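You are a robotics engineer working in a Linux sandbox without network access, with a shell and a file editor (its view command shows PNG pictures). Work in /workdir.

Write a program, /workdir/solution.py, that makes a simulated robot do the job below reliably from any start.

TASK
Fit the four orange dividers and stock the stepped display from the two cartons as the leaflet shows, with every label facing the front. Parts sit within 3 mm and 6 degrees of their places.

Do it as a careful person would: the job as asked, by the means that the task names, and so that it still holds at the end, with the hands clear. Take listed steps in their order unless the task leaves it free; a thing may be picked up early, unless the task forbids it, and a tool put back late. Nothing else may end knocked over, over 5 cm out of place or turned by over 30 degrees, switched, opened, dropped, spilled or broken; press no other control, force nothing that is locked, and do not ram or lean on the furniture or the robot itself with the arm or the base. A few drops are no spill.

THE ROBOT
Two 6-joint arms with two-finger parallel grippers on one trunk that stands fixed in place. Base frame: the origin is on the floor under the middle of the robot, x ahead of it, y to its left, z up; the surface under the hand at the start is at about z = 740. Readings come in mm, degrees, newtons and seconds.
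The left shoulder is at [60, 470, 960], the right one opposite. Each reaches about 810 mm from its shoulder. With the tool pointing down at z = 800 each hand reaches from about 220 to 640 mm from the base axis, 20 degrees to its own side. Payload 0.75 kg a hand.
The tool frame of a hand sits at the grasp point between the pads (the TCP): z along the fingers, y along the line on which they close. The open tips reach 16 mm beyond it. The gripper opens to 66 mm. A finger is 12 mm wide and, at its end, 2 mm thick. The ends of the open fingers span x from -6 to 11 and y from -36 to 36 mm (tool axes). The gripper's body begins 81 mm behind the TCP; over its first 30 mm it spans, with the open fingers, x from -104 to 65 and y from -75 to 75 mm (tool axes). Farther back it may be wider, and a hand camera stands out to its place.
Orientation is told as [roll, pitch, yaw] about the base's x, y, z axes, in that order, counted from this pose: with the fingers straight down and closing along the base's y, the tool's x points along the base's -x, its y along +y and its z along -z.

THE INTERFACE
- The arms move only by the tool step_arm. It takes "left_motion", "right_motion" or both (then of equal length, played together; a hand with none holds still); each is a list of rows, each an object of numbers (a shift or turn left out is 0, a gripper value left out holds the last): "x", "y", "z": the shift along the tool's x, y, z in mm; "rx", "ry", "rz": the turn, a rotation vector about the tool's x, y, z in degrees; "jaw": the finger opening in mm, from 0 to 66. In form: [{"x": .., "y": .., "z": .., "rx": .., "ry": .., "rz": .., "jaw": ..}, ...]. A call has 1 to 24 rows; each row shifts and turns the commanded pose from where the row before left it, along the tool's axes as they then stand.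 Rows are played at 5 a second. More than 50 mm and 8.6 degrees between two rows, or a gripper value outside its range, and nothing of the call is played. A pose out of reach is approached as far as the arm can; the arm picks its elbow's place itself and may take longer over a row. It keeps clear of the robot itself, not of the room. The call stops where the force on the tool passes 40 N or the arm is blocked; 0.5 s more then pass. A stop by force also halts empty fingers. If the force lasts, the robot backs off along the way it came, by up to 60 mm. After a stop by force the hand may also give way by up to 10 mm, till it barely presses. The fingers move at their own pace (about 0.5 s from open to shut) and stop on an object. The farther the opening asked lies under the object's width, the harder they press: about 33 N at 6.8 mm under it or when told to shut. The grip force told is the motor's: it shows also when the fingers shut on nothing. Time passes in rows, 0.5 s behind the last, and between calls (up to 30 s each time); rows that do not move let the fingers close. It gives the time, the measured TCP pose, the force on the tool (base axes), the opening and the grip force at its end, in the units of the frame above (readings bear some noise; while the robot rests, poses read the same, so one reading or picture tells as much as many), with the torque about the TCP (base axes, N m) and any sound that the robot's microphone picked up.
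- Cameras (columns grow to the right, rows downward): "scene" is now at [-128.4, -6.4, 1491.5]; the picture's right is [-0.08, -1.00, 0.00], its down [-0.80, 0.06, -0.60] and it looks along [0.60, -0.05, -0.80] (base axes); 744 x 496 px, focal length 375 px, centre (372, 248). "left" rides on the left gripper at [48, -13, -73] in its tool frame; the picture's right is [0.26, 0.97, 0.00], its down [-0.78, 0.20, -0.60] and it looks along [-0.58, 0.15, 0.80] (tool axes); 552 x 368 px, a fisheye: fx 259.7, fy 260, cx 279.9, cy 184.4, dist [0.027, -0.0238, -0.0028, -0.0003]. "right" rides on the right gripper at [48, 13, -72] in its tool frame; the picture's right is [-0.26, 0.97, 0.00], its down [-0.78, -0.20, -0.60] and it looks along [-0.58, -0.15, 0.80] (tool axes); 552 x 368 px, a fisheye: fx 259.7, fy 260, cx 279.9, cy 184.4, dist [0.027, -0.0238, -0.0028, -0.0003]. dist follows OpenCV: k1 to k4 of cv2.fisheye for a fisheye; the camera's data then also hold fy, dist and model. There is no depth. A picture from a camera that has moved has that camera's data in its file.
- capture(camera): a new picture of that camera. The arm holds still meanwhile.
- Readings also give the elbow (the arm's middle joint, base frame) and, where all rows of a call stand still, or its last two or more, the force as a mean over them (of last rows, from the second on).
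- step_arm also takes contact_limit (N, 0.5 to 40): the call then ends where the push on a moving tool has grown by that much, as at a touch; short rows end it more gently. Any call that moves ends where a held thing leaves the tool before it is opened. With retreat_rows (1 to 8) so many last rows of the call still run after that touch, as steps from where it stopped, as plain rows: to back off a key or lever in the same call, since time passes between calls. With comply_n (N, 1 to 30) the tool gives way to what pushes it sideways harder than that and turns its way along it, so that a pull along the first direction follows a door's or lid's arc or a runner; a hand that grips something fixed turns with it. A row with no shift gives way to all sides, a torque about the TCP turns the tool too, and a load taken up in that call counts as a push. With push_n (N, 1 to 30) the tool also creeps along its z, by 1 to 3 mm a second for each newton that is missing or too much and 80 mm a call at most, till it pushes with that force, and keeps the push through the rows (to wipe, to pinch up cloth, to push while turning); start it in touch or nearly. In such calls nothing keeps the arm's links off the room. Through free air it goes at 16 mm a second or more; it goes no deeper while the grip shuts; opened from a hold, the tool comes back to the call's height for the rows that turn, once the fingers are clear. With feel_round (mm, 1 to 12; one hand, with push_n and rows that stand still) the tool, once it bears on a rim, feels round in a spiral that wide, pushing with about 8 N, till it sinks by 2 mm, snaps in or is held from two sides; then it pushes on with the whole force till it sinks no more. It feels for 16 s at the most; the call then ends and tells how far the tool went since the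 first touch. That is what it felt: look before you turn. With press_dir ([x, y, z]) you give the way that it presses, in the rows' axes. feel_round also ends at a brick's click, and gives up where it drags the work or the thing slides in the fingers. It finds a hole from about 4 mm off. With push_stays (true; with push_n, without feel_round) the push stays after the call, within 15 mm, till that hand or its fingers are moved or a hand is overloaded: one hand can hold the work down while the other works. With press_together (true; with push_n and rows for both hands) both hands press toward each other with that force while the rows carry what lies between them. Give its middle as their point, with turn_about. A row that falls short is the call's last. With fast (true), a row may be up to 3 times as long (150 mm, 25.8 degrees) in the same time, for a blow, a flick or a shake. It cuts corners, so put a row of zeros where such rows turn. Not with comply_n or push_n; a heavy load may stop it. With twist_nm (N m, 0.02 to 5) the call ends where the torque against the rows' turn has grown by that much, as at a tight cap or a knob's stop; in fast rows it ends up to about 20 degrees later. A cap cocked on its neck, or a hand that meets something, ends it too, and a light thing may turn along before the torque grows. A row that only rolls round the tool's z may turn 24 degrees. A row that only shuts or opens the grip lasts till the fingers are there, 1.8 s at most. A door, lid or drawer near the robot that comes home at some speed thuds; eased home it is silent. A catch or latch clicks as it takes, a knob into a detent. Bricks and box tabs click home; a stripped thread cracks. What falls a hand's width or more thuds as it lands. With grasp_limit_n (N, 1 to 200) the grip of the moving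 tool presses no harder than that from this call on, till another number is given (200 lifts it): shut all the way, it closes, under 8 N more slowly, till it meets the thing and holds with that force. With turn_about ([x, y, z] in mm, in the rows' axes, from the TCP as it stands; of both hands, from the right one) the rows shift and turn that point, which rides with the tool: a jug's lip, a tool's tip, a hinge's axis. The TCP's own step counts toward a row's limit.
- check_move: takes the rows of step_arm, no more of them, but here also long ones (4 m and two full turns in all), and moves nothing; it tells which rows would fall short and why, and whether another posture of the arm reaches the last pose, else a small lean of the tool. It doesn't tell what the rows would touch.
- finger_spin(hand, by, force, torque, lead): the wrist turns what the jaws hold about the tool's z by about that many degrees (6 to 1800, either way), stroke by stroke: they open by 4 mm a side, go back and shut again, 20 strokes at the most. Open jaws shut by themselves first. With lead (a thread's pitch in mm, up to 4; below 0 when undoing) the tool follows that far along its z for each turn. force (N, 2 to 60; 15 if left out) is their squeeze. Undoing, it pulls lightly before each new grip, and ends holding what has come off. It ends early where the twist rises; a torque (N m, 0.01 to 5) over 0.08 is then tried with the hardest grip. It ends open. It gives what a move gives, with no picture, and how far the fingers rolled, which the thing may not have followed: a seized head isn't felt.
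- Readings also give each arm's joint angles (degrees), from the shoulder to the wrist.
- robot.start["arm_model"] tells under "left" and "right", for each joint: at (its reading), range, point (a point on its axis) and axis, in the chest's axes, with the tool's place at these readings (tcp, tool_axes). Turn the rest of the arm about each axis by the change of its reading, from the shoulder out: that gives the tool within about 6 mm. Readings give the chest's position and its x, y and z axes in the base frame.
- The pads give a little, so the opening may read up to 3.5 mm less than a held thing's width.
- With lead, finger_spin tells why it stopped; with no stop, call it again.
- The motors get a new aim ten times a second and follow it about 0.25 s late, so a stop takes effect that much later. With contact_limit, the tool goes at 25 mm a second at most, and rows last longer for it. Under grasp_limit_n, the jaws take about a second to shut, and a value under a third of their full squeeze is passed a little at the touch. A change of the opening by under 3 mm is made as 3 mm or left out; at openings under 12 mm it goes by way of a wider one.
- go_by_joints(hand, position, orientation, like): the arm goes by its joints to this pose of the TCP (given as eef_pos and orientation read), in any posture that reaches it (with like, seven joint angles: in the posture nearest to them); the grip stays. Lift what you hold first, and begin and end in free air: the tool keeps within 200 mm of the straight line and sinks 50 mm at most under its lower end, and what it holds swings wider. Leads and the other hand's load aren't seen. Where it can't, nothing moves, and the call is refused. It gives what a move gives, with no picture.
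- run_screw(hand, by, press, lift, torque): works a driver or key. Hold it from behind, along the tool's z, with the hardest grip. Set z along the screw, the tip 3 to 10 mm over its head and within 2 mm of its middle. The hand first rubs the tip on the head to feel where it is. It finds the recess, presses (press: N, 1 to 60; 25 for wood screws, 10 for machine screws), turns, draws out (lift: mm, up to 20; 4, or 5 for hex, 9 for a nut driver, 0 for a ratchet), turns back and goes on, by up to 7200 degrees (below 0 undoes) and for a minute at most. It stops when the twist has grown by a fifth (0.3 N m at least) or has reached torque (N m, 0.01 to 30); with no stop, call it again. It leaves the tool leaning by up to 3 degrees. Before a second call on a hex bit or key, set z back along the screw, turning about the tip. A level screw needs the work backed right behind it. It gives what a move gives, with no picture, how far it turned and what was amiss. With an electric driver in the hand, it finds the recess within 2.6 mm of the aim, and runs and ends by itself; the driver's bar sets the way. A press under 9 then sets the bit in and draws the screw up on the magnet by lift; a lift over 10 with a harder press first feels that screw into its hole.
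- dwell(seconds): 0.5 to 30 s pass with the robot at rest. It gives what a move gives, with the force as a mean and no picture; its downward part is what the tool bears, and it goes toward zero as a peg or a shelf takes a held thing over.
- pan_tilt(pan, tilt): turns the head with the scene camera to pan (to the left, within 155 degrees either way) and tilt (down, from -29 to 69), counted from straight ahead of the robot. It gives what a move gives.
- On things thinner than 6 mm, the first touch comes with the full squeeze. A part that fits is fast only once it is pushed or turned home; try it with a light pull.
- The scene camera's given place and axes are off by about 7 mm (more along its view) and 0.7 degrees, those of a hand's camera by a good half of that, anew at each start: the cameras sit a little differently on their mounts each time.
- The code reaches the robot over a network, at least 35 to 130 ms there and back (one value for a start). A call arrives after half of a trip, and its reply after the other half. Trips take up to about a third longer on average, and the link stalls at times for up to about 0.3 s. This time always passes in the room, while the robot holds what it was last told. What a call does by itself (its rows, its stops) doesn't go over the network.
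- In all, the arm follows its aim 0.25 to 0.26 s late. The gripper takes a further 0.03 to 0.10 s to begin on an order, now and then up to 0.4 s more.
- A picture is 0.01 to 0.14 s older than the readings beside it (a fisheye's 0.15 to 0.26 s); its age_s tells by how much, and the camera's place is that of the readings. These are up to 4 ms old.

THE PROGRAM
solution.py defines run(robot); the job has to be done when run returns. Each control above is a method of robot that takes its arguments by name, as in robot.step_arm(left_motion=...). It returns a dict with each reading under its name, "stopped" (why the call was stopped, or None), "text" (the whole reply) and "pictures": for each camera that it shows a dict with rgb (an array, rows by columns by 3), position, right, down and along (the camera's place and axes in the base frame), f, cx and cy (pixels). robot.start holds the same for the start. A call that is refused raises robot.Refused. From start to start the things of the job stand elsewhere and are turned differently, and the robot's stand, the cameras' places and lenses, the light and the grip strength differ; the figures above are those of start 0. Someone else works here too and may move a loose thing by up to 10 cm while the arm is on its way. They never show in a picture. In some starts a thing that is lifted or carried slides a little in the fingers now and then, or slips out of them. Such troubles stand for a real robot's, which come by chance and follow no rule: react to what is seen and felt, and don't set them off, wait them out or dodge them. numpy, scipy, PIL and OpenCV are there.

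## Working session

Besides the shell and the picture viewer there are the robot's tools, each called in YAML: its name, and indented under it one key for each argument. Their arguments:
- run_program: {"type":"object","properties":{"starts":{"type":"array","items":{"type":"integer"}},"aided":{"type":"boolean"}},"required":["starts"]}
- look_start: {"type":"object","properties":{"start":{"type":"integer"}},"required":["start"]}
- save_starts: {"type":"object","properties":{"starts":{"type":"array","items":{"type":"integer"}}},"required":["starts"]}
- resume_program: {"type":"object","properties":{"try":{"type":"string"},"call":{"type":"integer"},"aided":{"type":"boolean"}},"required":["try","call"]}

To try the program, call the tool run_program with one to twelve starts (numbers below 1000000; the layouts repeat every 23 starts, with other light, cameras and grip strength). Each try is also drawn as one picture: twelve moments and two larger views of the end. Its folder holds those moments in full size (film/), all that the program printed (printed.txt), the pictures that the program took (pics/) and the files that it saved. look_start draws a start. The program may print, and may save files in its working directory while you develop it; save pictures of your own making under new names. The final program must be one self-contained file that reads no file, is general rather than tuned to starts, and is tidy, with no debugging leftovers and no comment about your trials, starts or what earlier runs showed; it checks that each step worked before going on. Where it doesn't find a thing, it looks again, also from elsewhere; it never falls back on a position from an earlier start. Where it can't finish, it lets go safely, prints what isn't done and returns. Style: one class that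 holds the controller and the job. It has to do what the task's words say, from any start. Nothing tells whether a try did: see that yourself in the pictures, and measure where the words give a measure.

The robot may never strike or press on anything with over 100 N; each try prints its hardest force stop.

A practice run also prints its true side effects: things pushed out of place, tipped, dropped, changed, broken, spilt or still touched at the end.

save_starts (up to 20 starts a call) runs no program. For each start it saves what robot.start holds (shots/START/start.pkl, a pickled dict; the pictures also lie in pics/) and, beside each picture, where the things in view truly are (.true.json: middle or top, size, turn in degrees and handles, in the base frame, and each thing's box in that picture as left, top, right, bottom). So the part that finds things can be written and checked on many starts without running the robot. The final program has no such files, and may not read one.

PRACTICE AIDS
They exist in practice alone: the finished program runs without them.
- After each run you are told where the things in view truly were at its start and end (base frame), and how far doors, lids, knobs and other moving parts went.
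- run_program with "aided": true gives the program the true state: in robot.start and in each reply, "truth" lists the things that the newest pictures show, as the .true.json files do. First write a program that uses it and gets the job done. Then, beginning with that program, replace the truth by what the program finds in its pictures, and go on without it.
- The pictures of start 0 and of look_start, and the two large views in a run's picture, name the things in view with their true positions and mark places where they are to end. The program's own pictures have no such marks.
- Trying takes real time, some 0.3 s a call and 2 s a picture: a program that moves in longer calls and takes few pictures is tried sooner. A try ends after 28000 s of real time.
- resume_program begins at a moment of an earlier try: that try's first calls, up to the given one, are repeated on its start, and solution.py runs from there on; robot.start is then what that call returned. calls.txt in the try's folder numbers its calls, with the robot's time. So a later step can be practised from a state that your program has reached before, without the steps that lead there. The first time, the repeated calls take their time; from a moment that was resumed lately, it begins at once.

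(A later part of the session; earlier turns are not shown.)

```bash
cd /workdir/w; ls; wc -l p*.py; ls ../runs | tail -5; ls ../runs/031_start469; grep -n -i "can" ../runs/031_start469/trace.txt | cut -c1-220 | head -120
```

```text
a.png
armfit.py
b.png
ba2.pkl
ba4a.pkl
ba4b.pkl
ba4g1.6.pkl
ba4g2.2.pkl
bak17
bak20
bak22
bak24
bak25
bak28
bak29
bak30
base.py
bx.pkl
bx.py
cal.pkl
cala.pkl
calb.pkl
cls.pkl
ct.py
d0.txt
d1.txt
dba.py
dba2.py
dba3.py
dev.py
disp3.py
disp4.py
dry.py
e1.py
e10.py
e11.py
e12.py
e2.py
e3.py
e4.py
e5.py
e6.py
e7.py
e8.py
e9.py
ed.py
ev.pkl
ev.py
evh.py
fd.py
fd2.py
fin.py
final.sh
fing.pkl
fing.py
fing2.py
geo.py
kin.py
km.py
l1.png
lay.pkl
lay.py
leaf.py
leaf2.py
lookst.py
lookst2.py
lv096.png
lv101.png
lv105.png
ly.py
m0.png
m12.png
m16.png
m4.png
m8.png
mask_left.npy
mask_right.npy
mem.py
mk.sh
mkset.py
mo.py
mock.py
mont.py
neg.py
o.txt
o1.txt
old_p2_models.txt
p.png
p1_geom.py
p2_models.py
p2_sheet.py
p2_tail.py
p3_see.py
p4_fit.py
p4_survey.py
p5_arm.py
p6_plan.py
p7_robot.py
p8_job.py
plot.py
poses005.pkl
prod.pkl
prod.py
rec.py
recal.pkl
recal.py
reg.pkl
reg.py
reg2.pkl
reg2.py
rel.py
relst.py
res.py
resid.py
sagfit.py
scenes.pkl
see.py
see2.py
set
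sfm.py
slips.py
sub.py
sv.py
sv2.py
svd.py
svt.py
svtruea.pkl
svtrueb.pkl
t.py
t2.py
tex.py
tr.py
zoom.py
   201 p1_geom.py
   109 p2_models.py
    38 p2_sheet.py
    15 p2_tail.py
   158 p3_see.py
   254 p4_fit.py
   163 p4_survey.py
   126 p5_arm.py
    81 p6_plan.py
   333 p7_robot.py
   588 p8_job.py
    13 plot.py
    82 prod.py
  2161 total
030_start476
030_start477
030_start479
030_start482
031_start469
calls.txt
film
film.png
log.pkl
pics
printed.txt
solution.py
trace.txt
1:#264 survey box [ 532. -390.  740.] box [704. 391. 740.] talc [784. 437. 744.] talc [781. 342. 744.] gel [ 520. -432.  744.] can_L [222. -60. 740.] toot [691. 395. 744.] toot [617. 397. 744.] tub [ 543. -345.  744.] tu
2:Looking again: the can lay against the base.
3:#284 survey box [ 531. -391.  740.] box [704. 391. 740.] talc [784. 437. 744.] talc [782. 342. 744.] gel [ 521. -430.  744.] can_L [253. -57. 740.] toot [691. 395. 744.] toot [618. 397. 744.] tub [ 543. -345.  744.] tu
4:   #300 look can True m 0.74 l 0.00  
5:#300 leg can right pitch 15 az 120 [12.48  0.   33.  ] to [288.  96. 804.] True 2.5 t 523
6:   #303 look can True m 0.63 l 0.00  
17:   #326 look can True m 0.50 l 0.00  
18:   #330 look can True m 0.62 l 0.01  
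19:   #335 look can True m 0.60 l 0.00  
20:   #340 look can True m 0.43 l 0.00  
21:   #343 look can True m 0.59 l 0.16  
22:   #347 look can True m 0.52 l 0.00  
23:   #351 look can True m 0.58 l 0.08  
24:   #356 look can True m 0.64 l 0.00  
25:   #360 look can True m 0.54 l 0.00  
26:   #362 look can True m 0.63 l 0.02  
27:#362 leg can right pitch 45 az 20 [ 0.  0. 88.] to [655. -79. 785.] True 0.9 t 652
28:   #365 look can True m 0.45 l 0.11  
44:   #391 look can False m 0.36 l 0.11  OFF [ 0.4  0.3  0.  -0.2]
45:   #393 look can True m 0.54 l 0.07  OFF [ 2.2  0.9 -0.   0. ]
46:   #395 look can True m 0.60 l 0.07  OFF [-1.1  0.6 -0.1  0.6]
47:   #397 look can True m 0.68 l 0.10  OFF [-1.3  0.3  0.3  1. ]
48:   #400 look can True m 0.61 l 0.01  OFF [-2.1  0.6  0.2 -0.6]
49:   #402 look can False m 0.37 l 0.08  OFF [-2.1  0.6  0.2 -0.6]
50:   #404 look can True m 0.57 l 0.04  OFF [-2.4  1.4  0.4 -0.3]
51:   #406 look can True m 0.59 l 0.14  OFF [-1.6  0.4  0.2 -1.8]
52:   #408 look can True m 0.69 l 0.13  OFF [-1.5  0.   0.4 -2. ]
53:   #410 look can True m 0.59 l 0.30  OFF [-2.1  0.6  0.3 70. ]
54:#410 leg can right pitch 60 az 0 [  0.   0. 116.] to [655. -79. 785.] True 1.4 t 757
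55:   #413 look can True m 0.56 l 0.14  OFF [-1.7  0.4  0.5 69.8]
66:   #434 look can True m 0.47 l 0.00  OFF [-1.4 -0.7 -0.  -0.1]
67:   #436 look can False m 0.40 l 0.42  OFF [-1.4 -0.7 -0.  -0.1]
68:   #438 look can True m 0.57 l 0.02  OFF [-1.1 -0.9 -0.   0.5]
69:   #440 look can True m 0.61 l 0.04  OFF [-0.9 -0.6  0.3  2.9]
70:   #442 look can True m 0.60 l 0.00  OFF [-1.9 -0.7  0.2  1.1]
71:   #444 look can False m 0.42 l 0.00  OFF [-1.9 -0.7  0.2  1.1]
72:   #446 look can True m 0.52 l 0.43  OFF [ 1.4 -0.1  0.1 97.5]
73:   #448 look can True m 0.49 l 0.09  OFF [ 0.4  1.3  0.2 99.9]
74:   #450 look can True m 0.55 l 0.00  OFF [ -0.9  -0.2   0.4 100.1]
75:   #452 look can True m 0.63 l 0.10  OFF [-2.  -0.7  0.3 99.5]
76:#452 leg can right pitch 45 az 20 [  0.   0. 116.] to [300.  75. 740.] False 3.0 t 866
77:   #454 look can False m 0.40 l 0.08  OFF [-2.  -0.7  0.3 99.5]
78:Looking again: the can is not where it was.
79:#457 survey box [ 532. -389.  740.] box [702. 392. 740.] talc [784. 437. 744.] talc [783. 341. 744.] gel [ 521. -430.  744.] can [655. -80. 785.] toot [691. 395. 744.] toot [618. 397. 744.] tub [ 543. -345.  744.] tub
80:   #473 look can False m 0.41 l 0.00  OFF [ 0.5 -1.1 -0.  -0.5]
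81:   #475 look can True m 0.60 l 0.00  OFF [-2.2 -0.   0.3  0.7]
82:   #477 look can True m 0.55 l 0.03  OFF [-1.3 -1.2  0.2  1.1]
83:   #479 look can True m 0.62 l 0.06  OFF [-1.3 -1.2  0.4  1.8]
84:   #481 look can True m 0.63 l 0.00  OFF [-1.9 -0.7  0.2  0.3]
85:#481 leg can right pitch 45 az 20 [ 0.  0. 88.] to [655. -79. 785.] True 0.8 t 976
86:   #483 look can True m 0.51 l 0.00  OFF [-0.4 -0.7  0.3  0.1]
100:   #503 look can True m 0.47 l 0.00  OFF [-0.3  2.4 -0.  -0.7]
101:   #505 look can True m 0.57 l 0.00  OFF [-1.   3.3  0.3  0.4]
102:   #507 look can True m 0.57 l 0.04  OFF [-0.1  2.2  0.2  0.1]
103:   #509 look can True m 0.58 l 0.10  OFF [0.  2.2 0.3 0.3]
104:   #511 look can True m 0.61 l 0.00  OFF [-0.6  2.6  0.3 -0.5]
105:   #513 look can True m 0.44 l 0.00  OFF [-0.4  2.3  0.3 -1.1]
106:   #515 look can True m 0.45 l 0.42  OFF [-0.5  4.2  0.3 98.7]
107:   #517 look can True m 0.49 l 0.11  OFF [ 1.2  4.4  0.4 99.6]
108:   #519 look can True m 0.59 l 0.02  OFF [  0.2   2.4   0.4 102.4]
109:   #521 look can True m 0.62 l 0.07  OFF [ -0.7   2.6   0.3 100.8]
110:#521 leg can right pitch 45 az 20 [  0.   0. 116.] to [300.  75. 740.] False 3.0 t 1063
111:   #523 look can False m 0.32 l 0.02  OFF [ -0.7   2.6   0.3 100.8]
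112:Looking again: the can is not where it was.
113:#526 survey box [ 531. -390.  740.] box [704. 391. 740.] talc [784. 437. 744.] talc [782. 342. 744.] gel [ 521. -430.  744.] can [657. -77. 785.] toot [692. 395. 744.] toot [618. 396. 744.] tub [ 542. -345.  744.] tu
114:   #542 look can True m 0.43 l 0.00  OFF [-0.2  2.8 -0.  -0.6]
115:   #544 look can False m 0.42 l 0.27  OFF [-0.2  2.8 -0.  -0.6]
116:   #547 look can True m 0.68 l 0.02  OFF [ 0.1  2.1  0.3 -0.8]
117:   #550 look can True m 0.61 l 0.00  OFF [-0.6  2.5  0.3 -1. ]
118:   #552 look can True m 0.58 l 0.11  OFF [-0.   2.1  0.3 -0.9]
119:#552 leg can right pitch 45 az 20 [ 0.  0. 88.] to [655. -79. 785.] True 0.8 t 1183
120:   #555 look can True m 0.55 l 0.00  OFF [ 0.5  2.8  0.3 -1. ]
129:   #570 look can False m 0.43 l 0.00  OFF [ 0.5 -0.4  0.  -0.2]
130:   #572 look can True m 0.43 l 0.40  OFF [ 0.1  0.1  0.2 51.5]
131:   #574 look can True m 0.54 l 0.00  OFF [-0.1  1.2  0.1 50. ]
132:   #576 look can True m 0.66 l 0.01  OFF [-0.   1.   0.4 50.7]
133:   #579 look can False m 0.25 l 0.40  OFF [-0.   1.   0.4 50.7]
134:   #581 look can False m 0.41 l 0.00  OFF [-0.   1.   0.4 50.7]
135:   #583 look can False m 0.41 l 0.41  OFF [-0.   1.   0.4 50.7]
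136:   #585 look can True m 0.58 l 0.00  OFF [-0.1  1.2  0.3 49.7]
137:   #587 look can True m 0.62 l 0.00  OFF [ 0.1  0.7  0.5 49.6]
138:   #590 look can True m 0.63 l 0.00  OFF [-0.6  1.5  0.3 48.3]
139:#590 leg can right pitch 53 az 9 [  0.   0. 116.] to [655. -80. 785.] True 1.1 t 1282
140:   #593 look can True m 0.50 l 0.00  OFF [ 0.3  1.8  0.1 48.7]
154:   #617 look can True m 0.45 l 0.00  OFF [ 0.  -2.4 -0.1 -2.7]
155:   #619 look can True m 0.51 l 0.00  OFF [-0.6 -2.   0.1 -1.2]
156:   #621 look can True m 0.47 l 0.07  OFF [ 2.  -0.9  0.3 -0.2]
157:   #623 look can True m 0.61 l 0.06  OFF [ 1.1 -1.8  0.3  1.1]
158:   #625 look can True m 0.62 l 0.00  OFF [-0.4 -2.6  0.2 -0.6]
159:   #627 look can True m 0.44 l 0.00  OFF [-0.2 -3.   0.2 -0.8]
160:   #629 look can True m 0.61 l 0.00  OFF [-0.9 -2.   0.3 -1.2]
161:   #631 look can True m 0.57 l 0.01  OFF [ 0.  -3.1  0.3 -0.8]
162:   #633 look can False m 0.39 l 0.42  OFF [ 0.  -3.1  0.3 -0.8]
163:   #635 look can True m 0.63 l 0.00  OFF [-0.5 -2.6  0.2 -0.2]
164:#635 leg can right pitch 45 az 19 [ 0.  0. 88.] to [655. -80. 785.] True 0.8 t 1396
165:   #637 look can True m 0.56 l 0.00  OFF [ 0.4 -2.4  0.3 -1.2]
175:   #653 look can False m 0.27 l 0.17  OFF [-0.   0.8  0.  -0.9]
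176:   #655 look can True m 0.55 l 0.00  OFF [-1.7  3.8  0.2  1. ]
177:   #657 look can True m 0.51 l 0.09  OFF [0.7 4.9 0.3 1.4]
178:   #659 look can True m 0.64 l 0.05  OFF [-0.1  4.   0.3  2.1]
179:   #662 look can True m 0.62 l 0.00  OFF [-1.4  3.1  0.3 -0. ]
180:   #664 look can False m 0.43 l 0.00  OFF [-1.4  3.1  0.3 -0. ]
181:   #666 look can True m 0.63 l 0.00  OFF [-2.   3.7  0.4  0.2]
182:   #668 look can True m 0.61 l 0.02  OFF [-1.1  2.7  0.3 -0.7]
183:   #670 look can True m 0.62 l 0.04  OFF [-0.9  2.9  0.3  1.4]
184:   #672 look can True m 0.68 l 0.00  OFF [-1.5  3.1  0.2  0.9]
185:#672 leg can right pitch 45 az 19 [ 0.  0. 88.] to [655. -81. 785.] True 0.8 t 1485
186:   #674 look can True m 0.59 l 0.00  OFF [-0.5  3.2  0.3  0.7]
195:   #689 look can False m 0.24 l 0.19  OFF [ 1.6 -2.4  0.  -1.4]
196:   #691 look can True m 0.53 l 0.00  OFF [ 3.6  0.3  0.  -1.6]
197:   #693 look can False m 0.24 l 0.46  OFF [ 3.6  0.3  0.  -1.6]
198:   #695 look can False m 0.42 l 0.27  OFF [ 3.6  0.3  0.  -1.6]
199:   #697 look can True m 0.61 l 0.00  OFF [-0.   0.1  0.2  0.3]
200:   #699 look can False m 0.23 l 0.23  OFF [-0.   0.1  0.2  0.3]
201:   #701 look can True m 0.57 l 0.00  OFF [-0.6  0.8  0.3 -0.3]
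202:   #703 look can True m 0.51 l 0.15  OFF [1.8 2.  0.5 0.5]
203:   #705 look can True m 0.56 l 0.20  OFF [0.7 0.7 0.5 0.3]
204:   #708 look can True m 0.66 l 0.00  OFF [-0.2  0.2  0.3 -1.6]
```

```bash
cd /workdir/w; cat p8_job.py
```

```text
    # -------------------------------------------------------------- looking at a thing

    def on_display(self, thing):
        spot = carry(inverse(self.display.pose), thing.pose[:3, 3])
        return np.all((DISPLAY.low < spot)[:2] & (spot < DISPLAY.high)[:2])

    def surroundings(self, thing):
        """What may hide a standing thing; the slots of the rest are not known exactly enough to tell what they hide."""
        if thing.shape is not DIVIDER or self.on_display(thing):
            return self.obstacles(thing)
        on_table = pose((*thing.pose[:2, 3], self.display.pose[2, 3]), Z * heading(thing.pose))
        return self.obstacles(thing) + [Record(shape=COLLAR, pose=on_table)]

    def stances(self, thing):
        """The poses in which to look for a thing; a divider may rest on the rim of its slot or lean in its mouth."""
        for place in self.places:
            slot = self.display.pose @ place.pose
            if thing.shape is place.shape is DIVIDER and norm(slot[:3, 3] - thing.pose[:3, 3]) < 25:
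                tilts = ((0, 0, 0), (3, 6, -11), (-3, 6, 11), (0, 12, 0))
                return [slot @ pose((x, 0, z), Y * tilt) for x, z, tilt in tilts] + [leaning(slot, 18)]
        return [thing.pose]

    def look(self, hand, thing, span, any_heading=False):
        """Finds a standing thing in a new picture; gives the fit, or None if it is not where it was thought to be."""
        view = self.snap(hand)
        shelved = self.on_display(thing)
        if shelved:
            self.register(view, self.obstacles())
        rise = 0.4 if shelved and thing.shape.labels else 2.5
        scenery = self.surroundings(thing)
        trials = [locate(view, Record(shape=thing.shape, pose=stance), scenery, span, rise, any_heading)
                  for stance in self.stances(thing)]
        found = max(trials, key=lambda trial: trial.match)
        least_label, least_match = (0.85, 1.5 - found.label) if thing.shape is BOX else (0.65, 0.43)
        unmoved = thing.known and norm(found.pose[:2, 3] - thing.pose[:2, 3]) < 2
        if found.label < least_label and found.match < least_match - 0.1 * unmoved:
            return None
        if any_heading:
            thing.known = found.label > 0.6 or not thing.shape.labels
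        thing.pose = found.pose
        if thing.shape.period == 180 or thing.shape is CAN and any_heading:
            toward = thing.pose[:3, 3] - shoulder(hand)
            if (thing.pose[:3, 0] @ toward if thing.shape is CAN else thing.pose[0, 0]) < 0:
                thing.pose = turned(thing.pose, 180)
        return found

    def viewpoints(self, thing):
        """Hands and poses from which to see a thing, each with its cost and the spots on the thing that it sees."""
        form, scenery = thing.shape, self.obstacles()
        sides = ring(np.arange(0, 360, 15), 1, 1)
        spots = np.array([(*side * form.high[:2], form.high[2] * share)
                          for side in sides for share in (0.2, 0.35, 0.5)])
        normals = np.repeat(np.c_[sides, np.zeros(len(sides))], 3, 0)
        if form is BOX:
            spots[::3, 2], normals[::3] = form.high[2], Z
        elif form is DIVIDER:
            spots[:, 2], normals = spots[:, 2] + 20, np.sign(normals.round(3)) * Y
        spots, normals = carry(thing.pose, spots), normals @ thing.pose[:3, :3].T
        middle, out = carry(thing.pose, form.middle), []
        for hand, mount in MOUNTS.items():
            for azimuth, pitch, distance in spread(range(-100, 101, 20), (-10, 0, 12, 28, 44), (150, 185, 220)):
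                tool = tool_pose((0, 0, 0), azimuth, pitch)
                eye = middle - distance * (tool @ mount)[:3, 2]
                tool = shifted(tool, eye - (tool @ mount)[:3, 3])
                cost = (self.strain(hand, tool) / 4 + distance / 300 + max(0, pitch - 12) / 25
                        + 0.2 * self.arms[hand].parked)
                if np.isfinite(cost):
                    facing = (normals * unit(eye - spots)).sum(1) > 0.35
                    clear = cast(eye, unit(spots - eye), scenery)[0] > norm(spots - eye) - 8
                    out.append(Record(hand=hand, tool=tool, cost=cost, sees=facing & clear))
        return out, 1 - 0.6 * normals[:, 0]

    def inspect(self, thing, span=15):
        """Looks at a thing from above and from several sides, till its place and its front are known."""
        options, interest = self.viewpoints(thing)
        seen = False
        for turn in range(5):
            options.sort(key=lambda option: option.cost - 1.5 * (option.sees @ interest / 20) ** 0.5)
            while options and self.clearance(options[0].hand, joints_for(options[0].hand, options[0].tool),
                                             OPEN, self.obstacles()) < 16:
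                options.pop(0)
            if not options or turn == 3 and not seen:
                break
            best = options.pop(0)
            self.visit(best.hand, best.tool, OPEN)
            found = self.look(best.hand, thing, 7 if seen else span + 7 * turn, any_heading=not thing.known)
            seen = seen or bool(found)
            if found and thing.known and (found.label > 0.5 or thing.shape not in ROUND):
                break
            interest = interest * np.where(best.sees, 0.15, 1)
        if not seen:
            raise Trouble(f'the {thing.shape.name} is not where it was')

    def watch_load(self, hand):
        """Sees how the held thing sits in the fingers, against a portrait that is taken while it still stands."""
        if not self.grips(hand):
            raise Trouble(f'the {hand} hand has lost its load')
        thing, view = self.arms[hand].held, self.snap(hand)
        thing.pose, scenery = view.tool @ thing.in_hand, self.obstacles(thing)
        if self.on_display(thing):
            self.register(view, scenery + [thing])
        if thing.portrait is None:
            spreads = (0.1, 0.5, 0.1, 1, 0.05, 1 if thing.shape is DIVIDER else 0.1)
            thing.pose = fit_held(view, thing.shape, thing.pose, carry(view.tool, thing.grasp.contact), scenery,
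                                  (0.1, 1, 1, 4, 0.05, 2) if thing.shape is BOX else spreads, (9, 6, 6, 4, 3, 3)).pose
            thing.portrait = portrait(view, thing, scenery)
        else:
            thing.pose = view.pose @ inverse(thing.camera) @ thing.in_hand
            thing.pose = locate_held(view, thing, scenery).pose
        thing.camera, thing.in_hand = inverse(view.tool) @ view.pose, inverse(view.tool) @ thing.pose

    # -------------------------------------------------------------- planning

    def stations(self, thing):
        """Poses at which a thing can be set down and taken anew: on the free table, or for a divider in its rest."""
        if thing.shape is DIVIDER:
            rests = [other for other in self.things if other.shape is REST]
            slots = [thing.pose @ pose(Y * REST_PITCH * count) for count in (-3, -2, -1, 1, 2, 3)]
            return [slot for slot in slots if gaps(carry(slot, X * [[-25], [25]]), rests).max() < 12
                    and gaps(carry(slot, DIVIDER.middle[None]), self.obstacles(thing, *rests))[0] > 15]
        spots = [(x, y, self.display.pose[2, 3]) for x in (300, 350, 400) for y in range(-300, 301, 75)]
        others = [self.display] + self.obstacles(thing)[2:]
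        spots = [spot for spot in spots if gaps(spot + Z[None] * 10, others, 200)[0] > 45 + norm(thing.shape.high[:2])]
        return [pose(spot, Z * turn) for spot in spots for turn in range(-180, 180, 20)]

    def in_the_way(self, thing, frame):
        """The goods and dividers that a thing would overlap at this pose."""
        points = carry(frame, np.vstack([thing.shape.edge, thing.shape.edge / 2 + thing.shape.middle / 2]))
        return [other for other in self.obstacles(thing) if other.shape in GOODS and gaps(points, [other]).min() < -3]

    def lying_on(self, thing):
        above = self.in_the_way(thing, shifted(thing.pose, 10 * Z))
        return [other for other in above if other.pose[2, 3] > thing.pose[2, 3] + 20]

    def room(self, hand, thing, tool, grasp, jaw):
        """The least gap between the hand and other things as it comes to a thing or leaves it."""
        poses = np.array([tool, backed(tool, grasp, STAND_OFF / 2), backed(tool, grasp), shifted(tool, Z * LIFT / 2)])
        return min(self.clearance(hand, joints, jaw, self.obstacles(thing)) for joints in joints_for(hand, poses))

    def opening(self, hand, thing, tool, grasp):
        """The opening that keeps the fingers farthest from both the thing and its neighbours."""
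        jaws = np.minimum(grasp.width + np.array([10, 14, 18, 24]), OPEN)
        return max(jaws, key=lambda jaw: min((jaw - grasp.width) / 2,
                                             self.room(hand, thing, tool, grasp, jaw) + jaw / 100))

    def plan(self, thing, goal, direct=True):
        """The first leg of the cheapest way to take a thing to its goal, directly or by a station on the table.

        A fallen bottle is stood up on any station first.
        """
        form, stations = thing.shape, self.stations(thing)
        if self.lying_on(thing) or direct and not form.upright and self.in_the_way(thing, goal):
            return None
        goals = [station @ inverse(form.own) for station in stations] if form.upright else [goal]
        frames, split = np.array([thing.pose] + goals + stations), 1 + len(goals)
        options = [(hand, grasp) for hand in SIDES for grasp in form.grasps]
        costs = np.full((len(frames), len(options)), np.inf)
        for rows in (slice(split), slice(split, None)):
            for hand, columns in zip(SIDES, np.split(np.arange(len(options)), 2)):
                useful = np.isfinite(costs[:split, columns]).any(0) | (rows.stop == split)
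                strains = self.strain(hand, frames[rows, None, None] @ form.tools[useful], form.weight)
                own_costs = np.array([grasp.cost / 2 for grasp in form.grasps])[useful]
                costs[rows, columns[useful]] = strains @ (1, 0.25, 0.25) + own_costs
        useful = np.flatnonzero(np.isfinite(costs[:split]).any(0))
        options, costs, checked = [options[k] for k in useful], costs[:, useful], set()
        while options and goals:
            first, second = costs[0] + costs, costs[1:split].min(0) + costs
            remainder = np.r_[np.inf, np.full(len(goals), 0 if direct else np.inf), second[split:].min(1) + 1.5]
            totals = first.min(1) + remainder
            best = totals.argmin()
            if not np.isfinite(totals[best]):
                break
            there, onward = first[best].argmin(), second[best].argmin()
            fresh = {(0, there), (best, there)}
            if best >= split:
                fresh |= {(best, onward), (1 + costs[1:split, onward].argmin(), onward)}
            if fresh <= checked:
                hand, grasp = options[there]
                return Record(thing=thing, hand=hand, grasp=grasp, target=frames[best], last=best < split,
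                              cost=totals[best])
            for row, column in fresh - checked:
                hand, grasp = options[column]
                gap = self.room(hand, thing, frames[row] @ grasp.tool, grasp, grasp.width + 11)
                costs[row, column] += np.inf if gap < 0.5 else max(0, 11 - gap) ** 2 / 35 + 3 * max(0, 3 - gap)
            checked |= fresh
        return None

    def plan_leaning(self, thing, slot):
        """The plan with the least lean that brings a divider well within reach of a far slot."""
        for roll in range(6, 22, 2):
            if self.plan(thing, leaning(slot, roll - 1)):
                return self.plan(thing, leaning(slot, roll))
        return None

    # -------------------------------------------------------------- taking and setting down

    def pick(self, hand, thing, grasp):
        """Looks at a thing once more from close by, grips it and checks the grip."""
        arm, form = self.arms[hand], thing.shape
        tool = thing.pose @ grasp.tool
        self.visit(hand, backed(tool, grasp), self.opening(hand, thing, tool, grasp))
        if not self.look(hand, thing, 7):
            raise Trouble(f'the {form.name} is not where it was')
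        tool = thing.pose @ grasp.tool
        if joints_for(hand, tool)[1] - self.errors[OWN[hand]][1] > COMMAND_RANGE[1][1] + 0.5:
            raise Trouble(f'the {form.name} is out of reach')
        self.glide(hand, backed(tool, grasp, 0.6 * STAND_OFF), stride=7)
        for again in range(4):
            self.glide(hand, backed(tool, grasp, 8), tool, stride=5 if again else 8)
            miss = difference(self.tool(hand), tool)[:3] @ tool[:3, :3]
            self.trace('reach', miss.round(1))  # DEV
            if np.all(np.abs(miss) < (2.5, 1.5, 2.5)):
                break
        if norm(miss) > 8:
            raise Trouble(f'the fingers do not get round the {form.name}')
        self.send(hand, [], 0, rest=7, grasp_limit_n=form.squeeze)
        if abs(arm.jaw - grasp.width + 1.5) > (6 if grasp.width > 10 else 2.2):
            raise Trouble(f'the fingers closed to {arm.jaw} mm on the {form.name}')
        here = self.tool(hand)
        arm.held, thing.in_hand = thing, inverse(here) @ thing.pose
        thing.in_hand[1, 3] -= carry(thing.in_hand @ grasp.tool, grasp.contact)[1]
        thing.grasp, thing.origin, thing.portrait = grasp, thing.pose, None
        self.watch_load(hand)

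    def holding(self, hand, grasp, target):
        """The tool pose that sets the held thing on the target: upright, or leaning if the hand needs the room."""
        thing, planned = self.arms[hand].held, target @ grasp.tool
        exact, jaw = target @ inverse(thing.in_hand), self.arms[hand].jaw + 10
        wanted = min(self.room(hand, thing, planned, grasp, jaw) - 2, 6)
        for share in (0, 0.25, 0.5, 0.75, 1):
            tool = nudged(exact, np.r_[0, 0, 0, share * difference(exact, planned)[3:]], target[:3, 3])
            tool[2, 3] += foot(thing.shape, target)[2] - foot(thing.shape, tool @ thing.in_hand)[2]
            if np.isfinite(self.strain(hand, tool)) and self.room(hand, thing, tool, grasp, jaw) > wanted:
                break
        return tool

    def miss(self, hand, target):
        """How far the foot of the held thing is from the target."""
        thing = self.arms[hand].held
        return foot(thing.shape, target) - foot(thing.shape, self.tool(hand) @ thing.in_hand)

    def hover(self, hand, grasp, target, tolerance):
        """Lowers the held thing again and again, till it is seen to hang just over the target."""
        thing, over = self.arms[hand].held, shifted(target, Z * 1.2)
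        if norm(difference(self.tool(hand) @ thing.in_hand, target)) > 10:
            self.bring(hand, target @ grasp.tool, LIFT)
            self.glide(hand, shifted(self.holding(hand, grasp, target), Z * 14))
        tool = self.holding(hand, grasp, over)

        def within(slack):
            miss = self.miss(hand, over)
< truncated lines 253-319 >
...lf.glide(hand, shifted(tool, Z * (SLOT_DEPTH + 6)), stride=4, free=False)
        for hop in range(4):
            rises = SLOT_DEPTH + np.array([7, 2, -7][hop == 0:])
            self.glide(hand, *(shifted(tool, offset + Z * rise) for rise in rises), stride=4.6, free=False)
            miss = self.miss(hand, target)
            self.trace('hop', miss.round(1), difference(self.tool(hand), tool)[3:].round(1))  # DEV
            if -miss[2] < SLOT_DEPTH - 3 or hop >= 2 and abs(miss @ target[:3, 1]) < 2:
                sways = (0,) if hop < 2 else (0, 4, -5, 0)
                self.glide(hand, *(shifted(tool, offset / 2 + sway * target[:3, 0] - Z * 4) for sway in sways),
                           stride=4, rest=3, free=False)
                self.trace('seat', self.miss(hand, target).round(1))  # DEV
                if self.miss(hand, target)[2] > -4:
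                    return True
            offset[:2] = np.clip(offset + 0.5 * miss, -4, 4)[:2]
        return False

    def settled(self, thing):
        """A divider's pose moved along its slot toward the lower end, if the other end rests on the slot's rim."""
        slope = thing.pose[2, 0]
        return shifted(thing.pose, -7 * np.sign(slope) * (abs(slope) > 0.06) * thing.pose[:3, 0] * [1, 1, 0])

    def shove(self, hand, grasp, target):
        """Slides the held divider along its slot to the target, and lets it drop in."""
        tool = target @ inverse(self.arms[hand].held.in_hand)
        if norm(difference(self.tool(hand), tool)) > 3:
            self.glide(hand, tool, stride=3, free=False)
        self.release(hand, grasp, target)

    def lean_in(self, hand, grasp, target):
        """Sets a divider leaning into the mouth of a far slot, and rights it with one finger so that it drops in."""
        arm, inward = self.arms[hand], -SIDES[hand]
        for _ in range(6):
            self.hover(hand, grasp, shifted(target, Z * 6), 0.8)
            self.glide(hand, shifted(self.tool(hand), -8 * Z), stride=3, rest=3, free=False)
            self.watch_load(hand)
            self.trace('dip', self.miss(hand, target).round(1), arm.held.pose[2, :2])  # DEV
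            if self.miss(hand, target)[2] > -2 and abs(arm.held.pose[2, 0]) < 0.05:
                break
        else:
            raise Trouble('the divider misses its slot')
        slot = self.stances(arm.held)[0]
        tools = np.array([slot @ tool_pose((-18, inward, 38), inward * azimuth, 60) @ pose((0, inward * 7, -FINGERTIP))
                          for azimuth in range(8, 36, 2)])
        tool = tools[np.isfinite(self.strain(hand, tools)).argmax()]
        self.send(hand, [], 14, rest=2)
        arm.held.pose, arm.held = slot, None
        self.glide(hand, tool, stride=3, free=False)
        self.glide(hand, backed(tool, grasp), rest=3)

    def tip_back(self, hand, grasp, swing):
        """Draws a divider that has swung nose down over the back tier's lip, which turns it back in the fingers."""
        thing, strokes = self.arms[hand].held, []
        pivot = carry(inverse(thing.in_hand), grasp.contact)
        for y in (-170, -90, -47, -5, 70, 120, 170):
            lip = self.display.pose @ pose((BACK_LIP[0], y, BACK_LIP[1]))
            frames = [lip @ pose(turn=Y * angle) @ pose(-24 * X) for angle in np.linspace(swing, 0, 8)]
            tools = np.array([pose(carry(frame, pivot), (lip @ grasp.tool)[:3, :3]) @ pose(-grasp.contact)
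                              for frame in frames])
            gap = min(self.clearance(hand, joints, 4, self.obstacles(thing)) for joints in joints_for(hand, tools))
            if gap > 5 and not self.in_the_way(thing, frames[-1]):
                strokes.append((self.strain(hand, tools).max(), y, tools, frames[-1]))
        if not strokes or not np.isfinite(min(strokes)[0]):
            raise Trouble('the divider has swung round in the fingers')
        tools, level = min(strokes)[2:]
        self.visit(hand, pulled_in(hand, shifted(tools[0], 25 * X + 30 * Z)))
        self.glide(hand, shifted(tools[0], 25 * X + 2 * Z), *tools, shifted(tools[-1], -3 * Z), stride=4, free=False)
        thing.in_hand = inverse(tools[-1]) @ level

    def release(self, hand, grasp, target):
        """Opens the fingers and backs away; a bottle that was picked up lying stands from now on."""
        arm = self.arms[hand]
        thing, here = arm.held, self.tool(hand)
        left_at = here @ thing.in_hand
        if lean(target) > 45:
            left_at, target = left_at @ thing.shape.own, target @ thing.shape.own
            thing.shape, thing.known = thing.shape.upright, False
        thing.pose = pose((*left_at[:2, 3], target[2, 3]), Z * heading(left_at))
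        self.send(hand, [], self.opening(hand, thing, here, grasp), rest=3)
        arm.held = None
        self.glide(hand, backed(here, grasp), rest=3)

    def roll_out(self, thing):
        """Rolls a fallen bottle away from the robot's base with the shut fingers, since they cannot get round it there."""
        middle, radius, strokes = carry(thing.pose, thing.shape.middle), thing.shape.high[2] / 2, []
        behind = max(-0.6 * radius, BASE.shape.high[0] + 9 - middle[0])
        tips = middle + np.array([(behind, 0, radius + 35), (behind, 0, 0.6 * radius), (70, 0, 0.4 * radius)])
        for hand in SIDES:
            for azimuth, slant in spread(range(-180, 180, 30), (5, 15, 25)):
                tools = np.array([pose(tip, Y * slant) @ tool_pose((0, 0, FINGERTIP), azimuth, 0) for tip in tips])
                gap = min(self.clearance(hand, joints, 0, self.obstacles(thing)) for joints in joints_for(hand, tools))
                strokes.append(Record(hand=hand, tools=tools, cost=self.strain(hand, tools).max() - min(gap, 5)))
        stroke = min(strokes, key=lambda stroke: stroke.cost)
        if stroke.cost < 0:
            self.visit(stroke.hand, stroke.tools[0], 0)
            self.things.remove(thing)
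            self.glide(stroke.hand, *stroke.tools[1:], shifted(stroke.tools[2], 60 * Z), stride=4, free=False)

    # -------------------------------------------------------------- the job

    def is_home(self, thing, place, tolerance):
        """Whether a thing is within so many mm and twice as many degrees of a place, or a divider in its slot."""
        off = difference(self.display.pose @ place.pose, thing.pose)
        if thing.shape is DIVIDER:
            straight = abs(thing.pose[2, 0]) < 0.06 and abs(thing.pose[1, 0]) < 0.1
            return straight and norm(off[:2]) < 3.5 and abs(off[2]) < 2.5
        straight = thing.shape is place.shape and abs(off[5]) < 2 * tolerance
        return straight and norm(off[:2]) < tolerance and abs(off[2]) < 3

    def choose(self, place):
        """Gives the place one of the free things of its kind, so that the others can reach their places too."""
        places = [other for other in self.places if other.shape is place.shape and other.thing is None]
        taken = [other.thing for other in self.places]
        free = [thing for thing in self.things if thing.shape.name == place.shape.name and thing not in taken]
        if not free:
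            raise Trouble(f'no {place.shape.name} is in sight')
        costs = np.zeros((len(places), len(free)))
        for row, column in np.ndindex(costs.shape if len(free) > 1 else (0, 0)):
            goal = self.display.pose @ places[row].pose
            leg = self.plan(free[column], goal)
            cost = 0 if norm(free[column].pose[:3, 3] - goal[:3, 3]) < 25 else 5 + (leg.cost if leg else 30)
            costs[row, column] = 1.5 * cost - 200 if places[row] is place else cost
        pairs = dict(zip(*linear_sum_assignment(costs)))
        place.thing = free[pairs[places.index(place)]]

    def make_room(self, thing, goal):
        """Plans to set aside what takes up a thing's goal, lies on the thing or keeps the hand from it."""
        near = [other for other in self.obstacles(thing) if other.shape in GOODS and not other.home
                and norm(other.pose[:2, 3] - thing.pose[:2, 3]) < 150]
        near.sort(key=lambda other: other.pose[0, 3] / 2 + norm(other.pose[:2, 3] - thing.pose[:2, 3])
                  - other.shape.high[2])
        for other in self.in_the_way(thing, goal) + self.lying_on(thing) + near:
            place = next(place for place in self.places[::-1]
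                         if place.shape.name == other.shape.name and place.thing in (None, other))
            other.home = False
            if not other.known:
                self.inspect(other)
            if leg := self.plan(other, self.display.pose @ place.pose, direct=False):
                return leg
        raise Trouble(f'the {thing.shape.name} cannot be brought to its place')

    def fill(self, place):
        """Brings a thing to the place, and takes it up again till it is seen to stand there exactly."""
        if place.thing is None:
            self.choose(place)
        thing, correction, misses = place.thing, np.zeros(6), 0
        if thing.shape.upright and gaps(carry(thing.pose, thing.shape.middle[None]), [BASE], 100)[0] < 45:
            self.roll_out(thing)
            raise Trouble(f'the {thing.shape.name} lay against the base')
        for _ in range(10):
            if not thing.known:
                self.inspect(thing)
            if self.is_home(thing, place, min(1.2 + 0.2 * misses, 2.3)):
                thing.home = True
                return
            goal = self.display.pose @ place.pose
            off = difference(thing.pose, goal)
            close = thing.shape is not DIVIDER and norm(off) < 10
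            caught = thing.shape is DIVIDER and abs(thing.pose[2, 0]) > 0.06 and norm(off[:3]) < 15
            leg = caught and misses < 3 and self.plan(thing, self.settled(thing))
            leg = leg or self.plan(thing, nudged(goal, correction))
            far = not leg and thing.shape is DIVIDER and self.plan_leaning(thing, goal)
            leg = leg or far or self.make_room(thing, goal)
            self.trace('leg', leg)  # DEV
            self.pick(leg.hand, leg.thing, leg.grasp)
            if leg.thing.shape is not DIVIDER:
                self.put(leg.hand, leg.grasp, leg.target, 0.7 if leg.last else 6)
            else:
                (self.lean_in if far and leg.last else self.insert)(leg.hand, leg.grasp, leg.target)
            if leg.last:
                self.inspect(thing, 7)
                correction += close * np.clip(difference(thing.pose, goal), -3, 3) * [0.4, 0.4, 0, 0, 0, 0.4]
                misses += 1
        raise Trouble(f'the {place.shape.name} does not stay in its place')

    def list_places(self):
        """The places in the leaflet's order, and within each of its steps the farthest first."""
        def distance(place):
            return min(norm((self.display.pose @ place.pose)[:2, 3] - shoulder(hand)[:2]) for hand in SIDES)

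        steps = [[Record(shape=form, pose=pose(spot), thing=None, troubles=0) for form, *spot in step]
                 for step in STEPS]
        self.places = [place for step in steps for place in sorted(step, key=distance, reverse=True)]

    def open_places(self):
        return [place for place in self.places if not (place.thing and place.thing.home)]

    def recheck(self):
        """Looks once more at everything in the display."""
        for place in self.places:
            if place.thing and place.thing.home:
                place.thing.home = False
                self.inspect(place.thing, 7)
                place.thing.home = self.is_home(place.thing, place, 2.6)

    def grips(self, hand):
        """Whether the thing that the hand took is still between its fingers."""
        arm = self.arms[hand]
        return arm.held and arm.jaw > (0.6 * arm.held.grasp.width if arm.held.shape is not DIVIDER else SHUT)

    def let_go(self, hand):
        """Puts what the hand still holds back, or else on the table, and takes the hand clear."""
        arm = self.arms[hand]
        thing = arm.held
        for attempt in range(4):
            with suppress(Trouble):
                if arm.held:
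                    self.send(hand, [], rest=8)
                if self.grips(hand):
                    spare = sorted(self.stations(thing), key=lambda spot: self.strain(hand, spot @ thing.grasp.tool))
                    self.glide(hand, raised(hand, self.tool(hand), 25), free=False)
                    set_down = self.insert if thing.shape is DIVIDER else self.put
                    set_down(hand, thing.grasp, spare[0] if spare and attempt else thing.origin)
        if arm.held and arm.jaw > SHUT:
            with suppress(Trouble):
                self.send(hand, [shifted(arm.aim, -Z * depth) for depth in range(10, 250, 10)], contact_limit=8)
        if not arm.parked:
            if arm.held:
                self.things.remove(thing)
            here, arm.held = self.tool(hand), None
            self.send(hand, [], min(max(arm.jaw + 12, 30), OPEN), rest=3)
            if self.clearance(hand, self.joints(hand), arm.jaw, self.obstacles()) < 40:
                with suppress(Trouble):
                    self.glide(hand, raised(hand, here @ pose(-20 * Z), 30), free=False)
        self.park(hand)

    def work(self):
        """Fills the places in their order; after any trouble it frees the hands and surveys the table anew."""
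        checked = fresh = False
        for _ in range(60):
            waiting = [place for place in self.open_places() if place.troubles < 5]
            if not waiting and checked:
                return
            try:
                if not fresh:
                    for hand in SIDES:
                        self.let_go(hand)
                    self.survey()
                    fresh = True
                if waiting:
                    checked = False
                    self.fill(waiting[0])
                else:
                    self.recheck()
                    checked = True
            except (Trouble, ValueError) as trouble:
                print(f'Looking again: {trouble}.')
                fresh = False
                for place in waiting[:1]:
                    place.troubles += 1

    def run(self):
        """Does the job; whatever happens, it ends by freeing the hands and telling what is not done."""
        try:
            self.find_display()
            self.survey(close=False)
            for hand in SIDES:
                self.calibrate(hand)
            self.list_places()
            self.work()
        except Exception as trouble:
            print(f'Giving up: {trouble}.')
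        for hand in SIDES:
            try:
                self.let_go(hand)
            except Trouble as trouble:
                print(f'The {hand} hand may not be clear: {trouble}.')
        if not self.places:
            print('Not done: the dividers and all of the goods.')
        for place in self.open_places():
            print(f'Not done: the {place.shape.name} at {place.pose[:2, 3]} in the display.')
```

```bash
cd /workdir/w; sed -n 1,135p ../runs/031_start469/trace.txt | cut -c1-200 | sed -n 4,66p; echo ......; grep -n "leg\|Looking\|Not done" ../runs/031_start469/trace.txt | cut -c1-140
```

```text
   #300 look can True m 0.74 l 0.00  
#300 leg can right pitch 15 az 120 [12.48  0.   33.  ] to [288.  96. 804.] True 2.5 t 523
   #303 look can True m 0.63 l 0.00  
     reach [-0.2 -0.7  0.2]
   #307 held jaw 47.6 first moved [0.  0.2 0.  0.  0.  0. ] lean 2.4 
     lift 0 -1
   #312 held jaw 47.6 m 0.55 l 0.72 moved [ 0.1  0.1 -0.1 -0.2  0.  -0.1] lean 90.4 
     hop [-1.7 -0.8 -0.7] [-0.2  0.1  0.2]
     hop [0.1 1.7 1.3] [ 0.6 -0.2  0.1]
     hop [ 0.4  1.  -0.4] [-0.1  0.1 -0.1]
     hop [-0.5 -0.3  0.3] [-0.1 -0.1  0. ]
   #319 held jaw 47.6 m 0.56 l 0.71 moved [ 0.   0.  -0.1 -0.   0.1  0. ] lean 90.1 
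     hop [-0.7 -0.4  0.2] [-0.2 -0.1  0. ]
   #326 look can True m 0.50 l 0.00  
   #330 look can True m 0.62 l 0.01  
   #335 look can True m 0.60 l 0.00  
   #340 look can True m 0.43 l 0.00  
   #343 look can True m 0.59 l 0.16  
   #347 look can True m 0.52 l 0.00  
   #351 look can True m 0.58 l 0.08  
   #356 look can True m 0.64 l 0.00  
   #360 look can True m 0.54 l 0.00  
   #362 look can True m 0.63 l 0.02  
#362 leg can right pitch 45 az 20 [ 0.  0. 88.] to [655. -79. 785.] True 0.9 t 652
   #365 look can True m 0.45 l 0.11  
     reach [-0.9  0.3  0.2]
   #369 held jaw 47.2 first moved [ 0.  -0.2 -0.  -0.3  0.   0.3] lean 0.5 
     lift 0 -1
   #374 held jaw 47.2 m 0.38 l 0.69 moved [-0.7  1.5  0.3 -0.4 -1.3  0.2] lean 2.3 
     hop [-0.3 -1.6 -1.2] [-0.2  0.2 -0. ]
     hop [ 0.1 -1.7 -1.2] [-0.3  0.2  0. ]
     hop [ 0.7 -1.8 -1.3] [ 0.   0.  -0.5]
     hop [-0.5 -0.  -1. ] [-0.1  0.1  0.3]
   #381 held jaw 47.2 m 0.30 l 0.70 moved [ 0.7 -2.2  0.1 -0.   0.2  0.2] lean 0.2 
     hop [-0.7  2.1 -0.5] [-0.1  0.1  0.3]
     hop [-1.4  0.6 -0.4] [-0.1  0.1 -0.2]
     hop [-1.3  0.2 -0.3] [-0.1  0.3  0.2]
     hop [ 0.2  0.4 -0. ] [ 0.2 -0.1  0.3]
   #386 held jaw 47.2 m 0.29 l 0.66 moved [-0.2 -0.2 -0.4 -0.3 -0.5  0.2] lean 0.4 
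     hop [-0.4 -0.3 -0.4] [ 0.2 -0.1  0.3]
   #391 look can False m 0.36 l 0.11  OFF [ 0.4  0.3  0.  -0.2]
   #393 look can True m 0.54 l 0.07  OFF [ 2.2  0.9 -0.   0. ]
   #395 look can True m 0.60 l 0.07  OFF [-1.1  0.6 -0.1  0.6]
   #397 look can True m 0.68 l 0.10  OFF [-1.3  0.3  0.3  1. ]
   #400 look can True m 0.61 l 0.01  OFF [-2.1  0.6  0.2 -0.6]
   #402 look can False m 0.37 l 0.08  OFF [-2.1  0.6  0.2 -0.6]
   #404 look can True m 0.57 l 0.04  OFF [-2.4  1.4  0.4 -0.3]
   #406 look can True m 0.59 l 0.14  OFF [-1.6  0.4  0.2 -1.8]
   #408 look can True m 0.69 l 0.13  OFF [-1.5  0.   0.4 -2. ]
   #410 look can True m 0.59 l 0.30  OFF [-2.1  0.6  0.3 70. ]
#410 leg can right pitch 60 az 0 [  0.   0. 116.] to [655. -79. 785.] True 1.4 t 757
   #413 look can True m 0.56 l 0.14  OFF [-1.7  0.4  0.5 69.8]
     reach [-1.   0.9  0.2]
   #417 held jaw 46.9 first moved [ 0.  -0.5  0.   0.  -0.  -0.1] lean 0.2 
     lift 0 -3
   #422 held jaw 46.9 m 0.56 l 0.58 moved [ 0.6  2.4 -0.2  0.1 -0.4 -0.3] lean 0.6 
     hop [1.  1.8 0.7] [ 0.1 -0.5  0.4]
     hop [-1.2  0.1 -1.7] [ 0.   0.2 -0. ]
     hop [-1.3  0.3  0.2] [ 0.   0.2 -0. ]
     hop [0.  0.9 0.1] [ 0.   0.1 -0.1]
   #429 held jaw 46.9 m 0.52 l 0.55 moved [ 0.   0.4 -0.   0.2 -0.4 -0.1] lean 0.5 
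     hop [-0.5  0.8  0.6] [ 0.   0.  -0.1]
   #434 look can True m 0.47 l 0.00  OFF [-1.4 -0.7 -0.  -0.1]
......
2:Looking again: the can lay against the base.
5:#300 leg can right pitch 15 az 120 [12.48  0.   33.  ] to [288.  96. 804.] True 2.5 t 523
27:#362 leg can right pitch 45 az 20 [ 0.  0. 88.] to [655. -79. 785.] True 0.9 t 652
54:#410 leg can right pitch 60 az 0 [  0.   0. 116.] to [655. -79. 785.] True 1.4 t 757
76:#452 leg can right pitch 45 az 20 [  0.   0. 116.] to [300.  75. 740.] False 3.0 t 866
78:Looking again: the can is not where it was.
85:#481 leg can right pitch 45 az 20 [ 0.  0. 88.] to [655. -79. 785.] True 0.8 t 976
110:#521 leg can right pitch 45 az 20 [  0.   0. 116.] to [300.  75. 740.] False 3.0 t 1063
112:Looking again: the can is not where it was.
119:#552 leg can right pitch 45 az 20 [ 0.  0. 88.] to [655. -79. 785.] True 0.8 t 1183
139:#590 leg can right pitch 53 az 9 [  0.   0. 116.] to [655. -80. 785.] True 1.1 t 1282
164:#635 leg can right pitch 45 az 19 [ 0.  0. 88.] to [655. -80. 785.] True 0.8 t 1396
185:#672 leg can right pitch 45 az 19 [ 0.  0. 88.] to [655. -81. 785.] True 0.8 t 1485
206:#712 leg talc left pitch 53 az -50 [ -3.08   3.67 160.61] to [653.  85. 785.] True 2.2 t 1583
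223:Looking again: the left arm stopped: stopped in row 1 (left hand): the held thing left the tool; the commanded pose is now the measured 
226:#745 leg talc left pitch 53 az -20 [ -4.5    1.64 160.61] to [653.  85. 785.] True 2.1 t 1671
246:#778 leg gel right pitch 35 az 20 [ 0.  0. 78.] to [ 655. -166.  785.] True 0.4 t 1720
264:Looking again: the right arm stopped: stopped in row 6 (right hand): the held thing left the tool; the commanded pose is now the measure
267:#815 leg gel right pitch 15 az 120 [ 4.28  0.   34.4 ] to [287.  97. 808.] True 1.3 t 1830
281:#844 leg gel right pitch 24 az 0 [  1.22   2.11 133.48] to [300.   0. 740.] False 2.2 t 1897
290:#859 leg gel right pitch 35 az 10 [ 0.  0. 78.] to [ 655. -166.  785.] True 0.4 t 1927
333:#914 leg gel right pitch 35 az 10 [ 0.  0. 78.] to [ 655. -166.  785.] True 0.4 t 2039
352:#940 leg gel right pitch 35 az 20 [ 0.  0. 78.] to [ 655. -167.  785.] True 0.4 t 2077
362:#960 leg talc left pitch 66 az 20 [ -5.15  -1.87 159.44] to [653. 173. 785.] True 2.9 t 2113
378:Looking again: the left arm stopped: stopped in row 6 (left hand): the held thing left the tool; the commanded pose is now the measured 
381:#994 leg talc left pitch 72 az 20 [ -5.36  -1.95 158.85] to [653. 173. 785.] True 3.1 t 2219
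394:#1020 leg talc left pitch 35 az -30 [ -2.98   1.72 161.91] to [653. 173. 785.] True 0.3 t 2290
406:#1038 leg toothpaste left pitch 14 az 90 [-4.4  0.  36. ] to [565. 128. 751.] True 2.8 t 2321
441:#1084 leg toothpaste left pitch 14 az -90 [-4.4  0.  36. ] to [565. 128. 751.] True 2.3 t 2406
457:#1109 leg toothpaste left pitch 12 az 10 [ 0.  0. 28.] to [300.  75. 740.] False 3.4 t 2452
473:Looking again: the left arm stopped: stopped in row 6 (left hand): the held thing left the tool; the commanded pose is now the measured 
476:#1142 leg toothpaste left pitch 0 az -10 [ 0.  0. 28.] to [300.  75. 740.] False 3.2 t 2548
485:#1159 leg toothpaste left pitch 18 az -92 [-4.4  0.  36. ] to [565. 128. 784.] True 0.6 t 2577
500:#1183 leg toothpaste left pitch 18 az -92 [-4.4  0.  36. ] to [565. 128. 784.] True 0.7 t 2623
510:#1203 leg tub right pitch 35 az 30 [-3.48 -2.01 84.73] to [566.  -5. 751.] True 0.5 t 2665
529:#1234 leg tub right pitch 24 az 60 [-1.42 -2.47 85.39] to [567. -80. 751.] True 0.2 t 2723
549:#1265 leg tub right pitch 24 az 40 [-2.18 -1.83 85.39] to [567. -80. 751.] True 0.1 t 2775
567:#1290 leg tub right pitch 24 az 41 [-2.18 -1.83 85.39] to [566. -80. 751.] True 0.1 t 2808
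580:#1310 leg tub right pitch 24 az 51 [-1.83 -2.18 85.39] to [568. -80. 751.] True 0.1 t 2837
591:#1331 leg glue right pitch 24 az 10 [-4.41 -0.78 96.05] to [ 568. -166.  751.] True 0.2 t 2871
```

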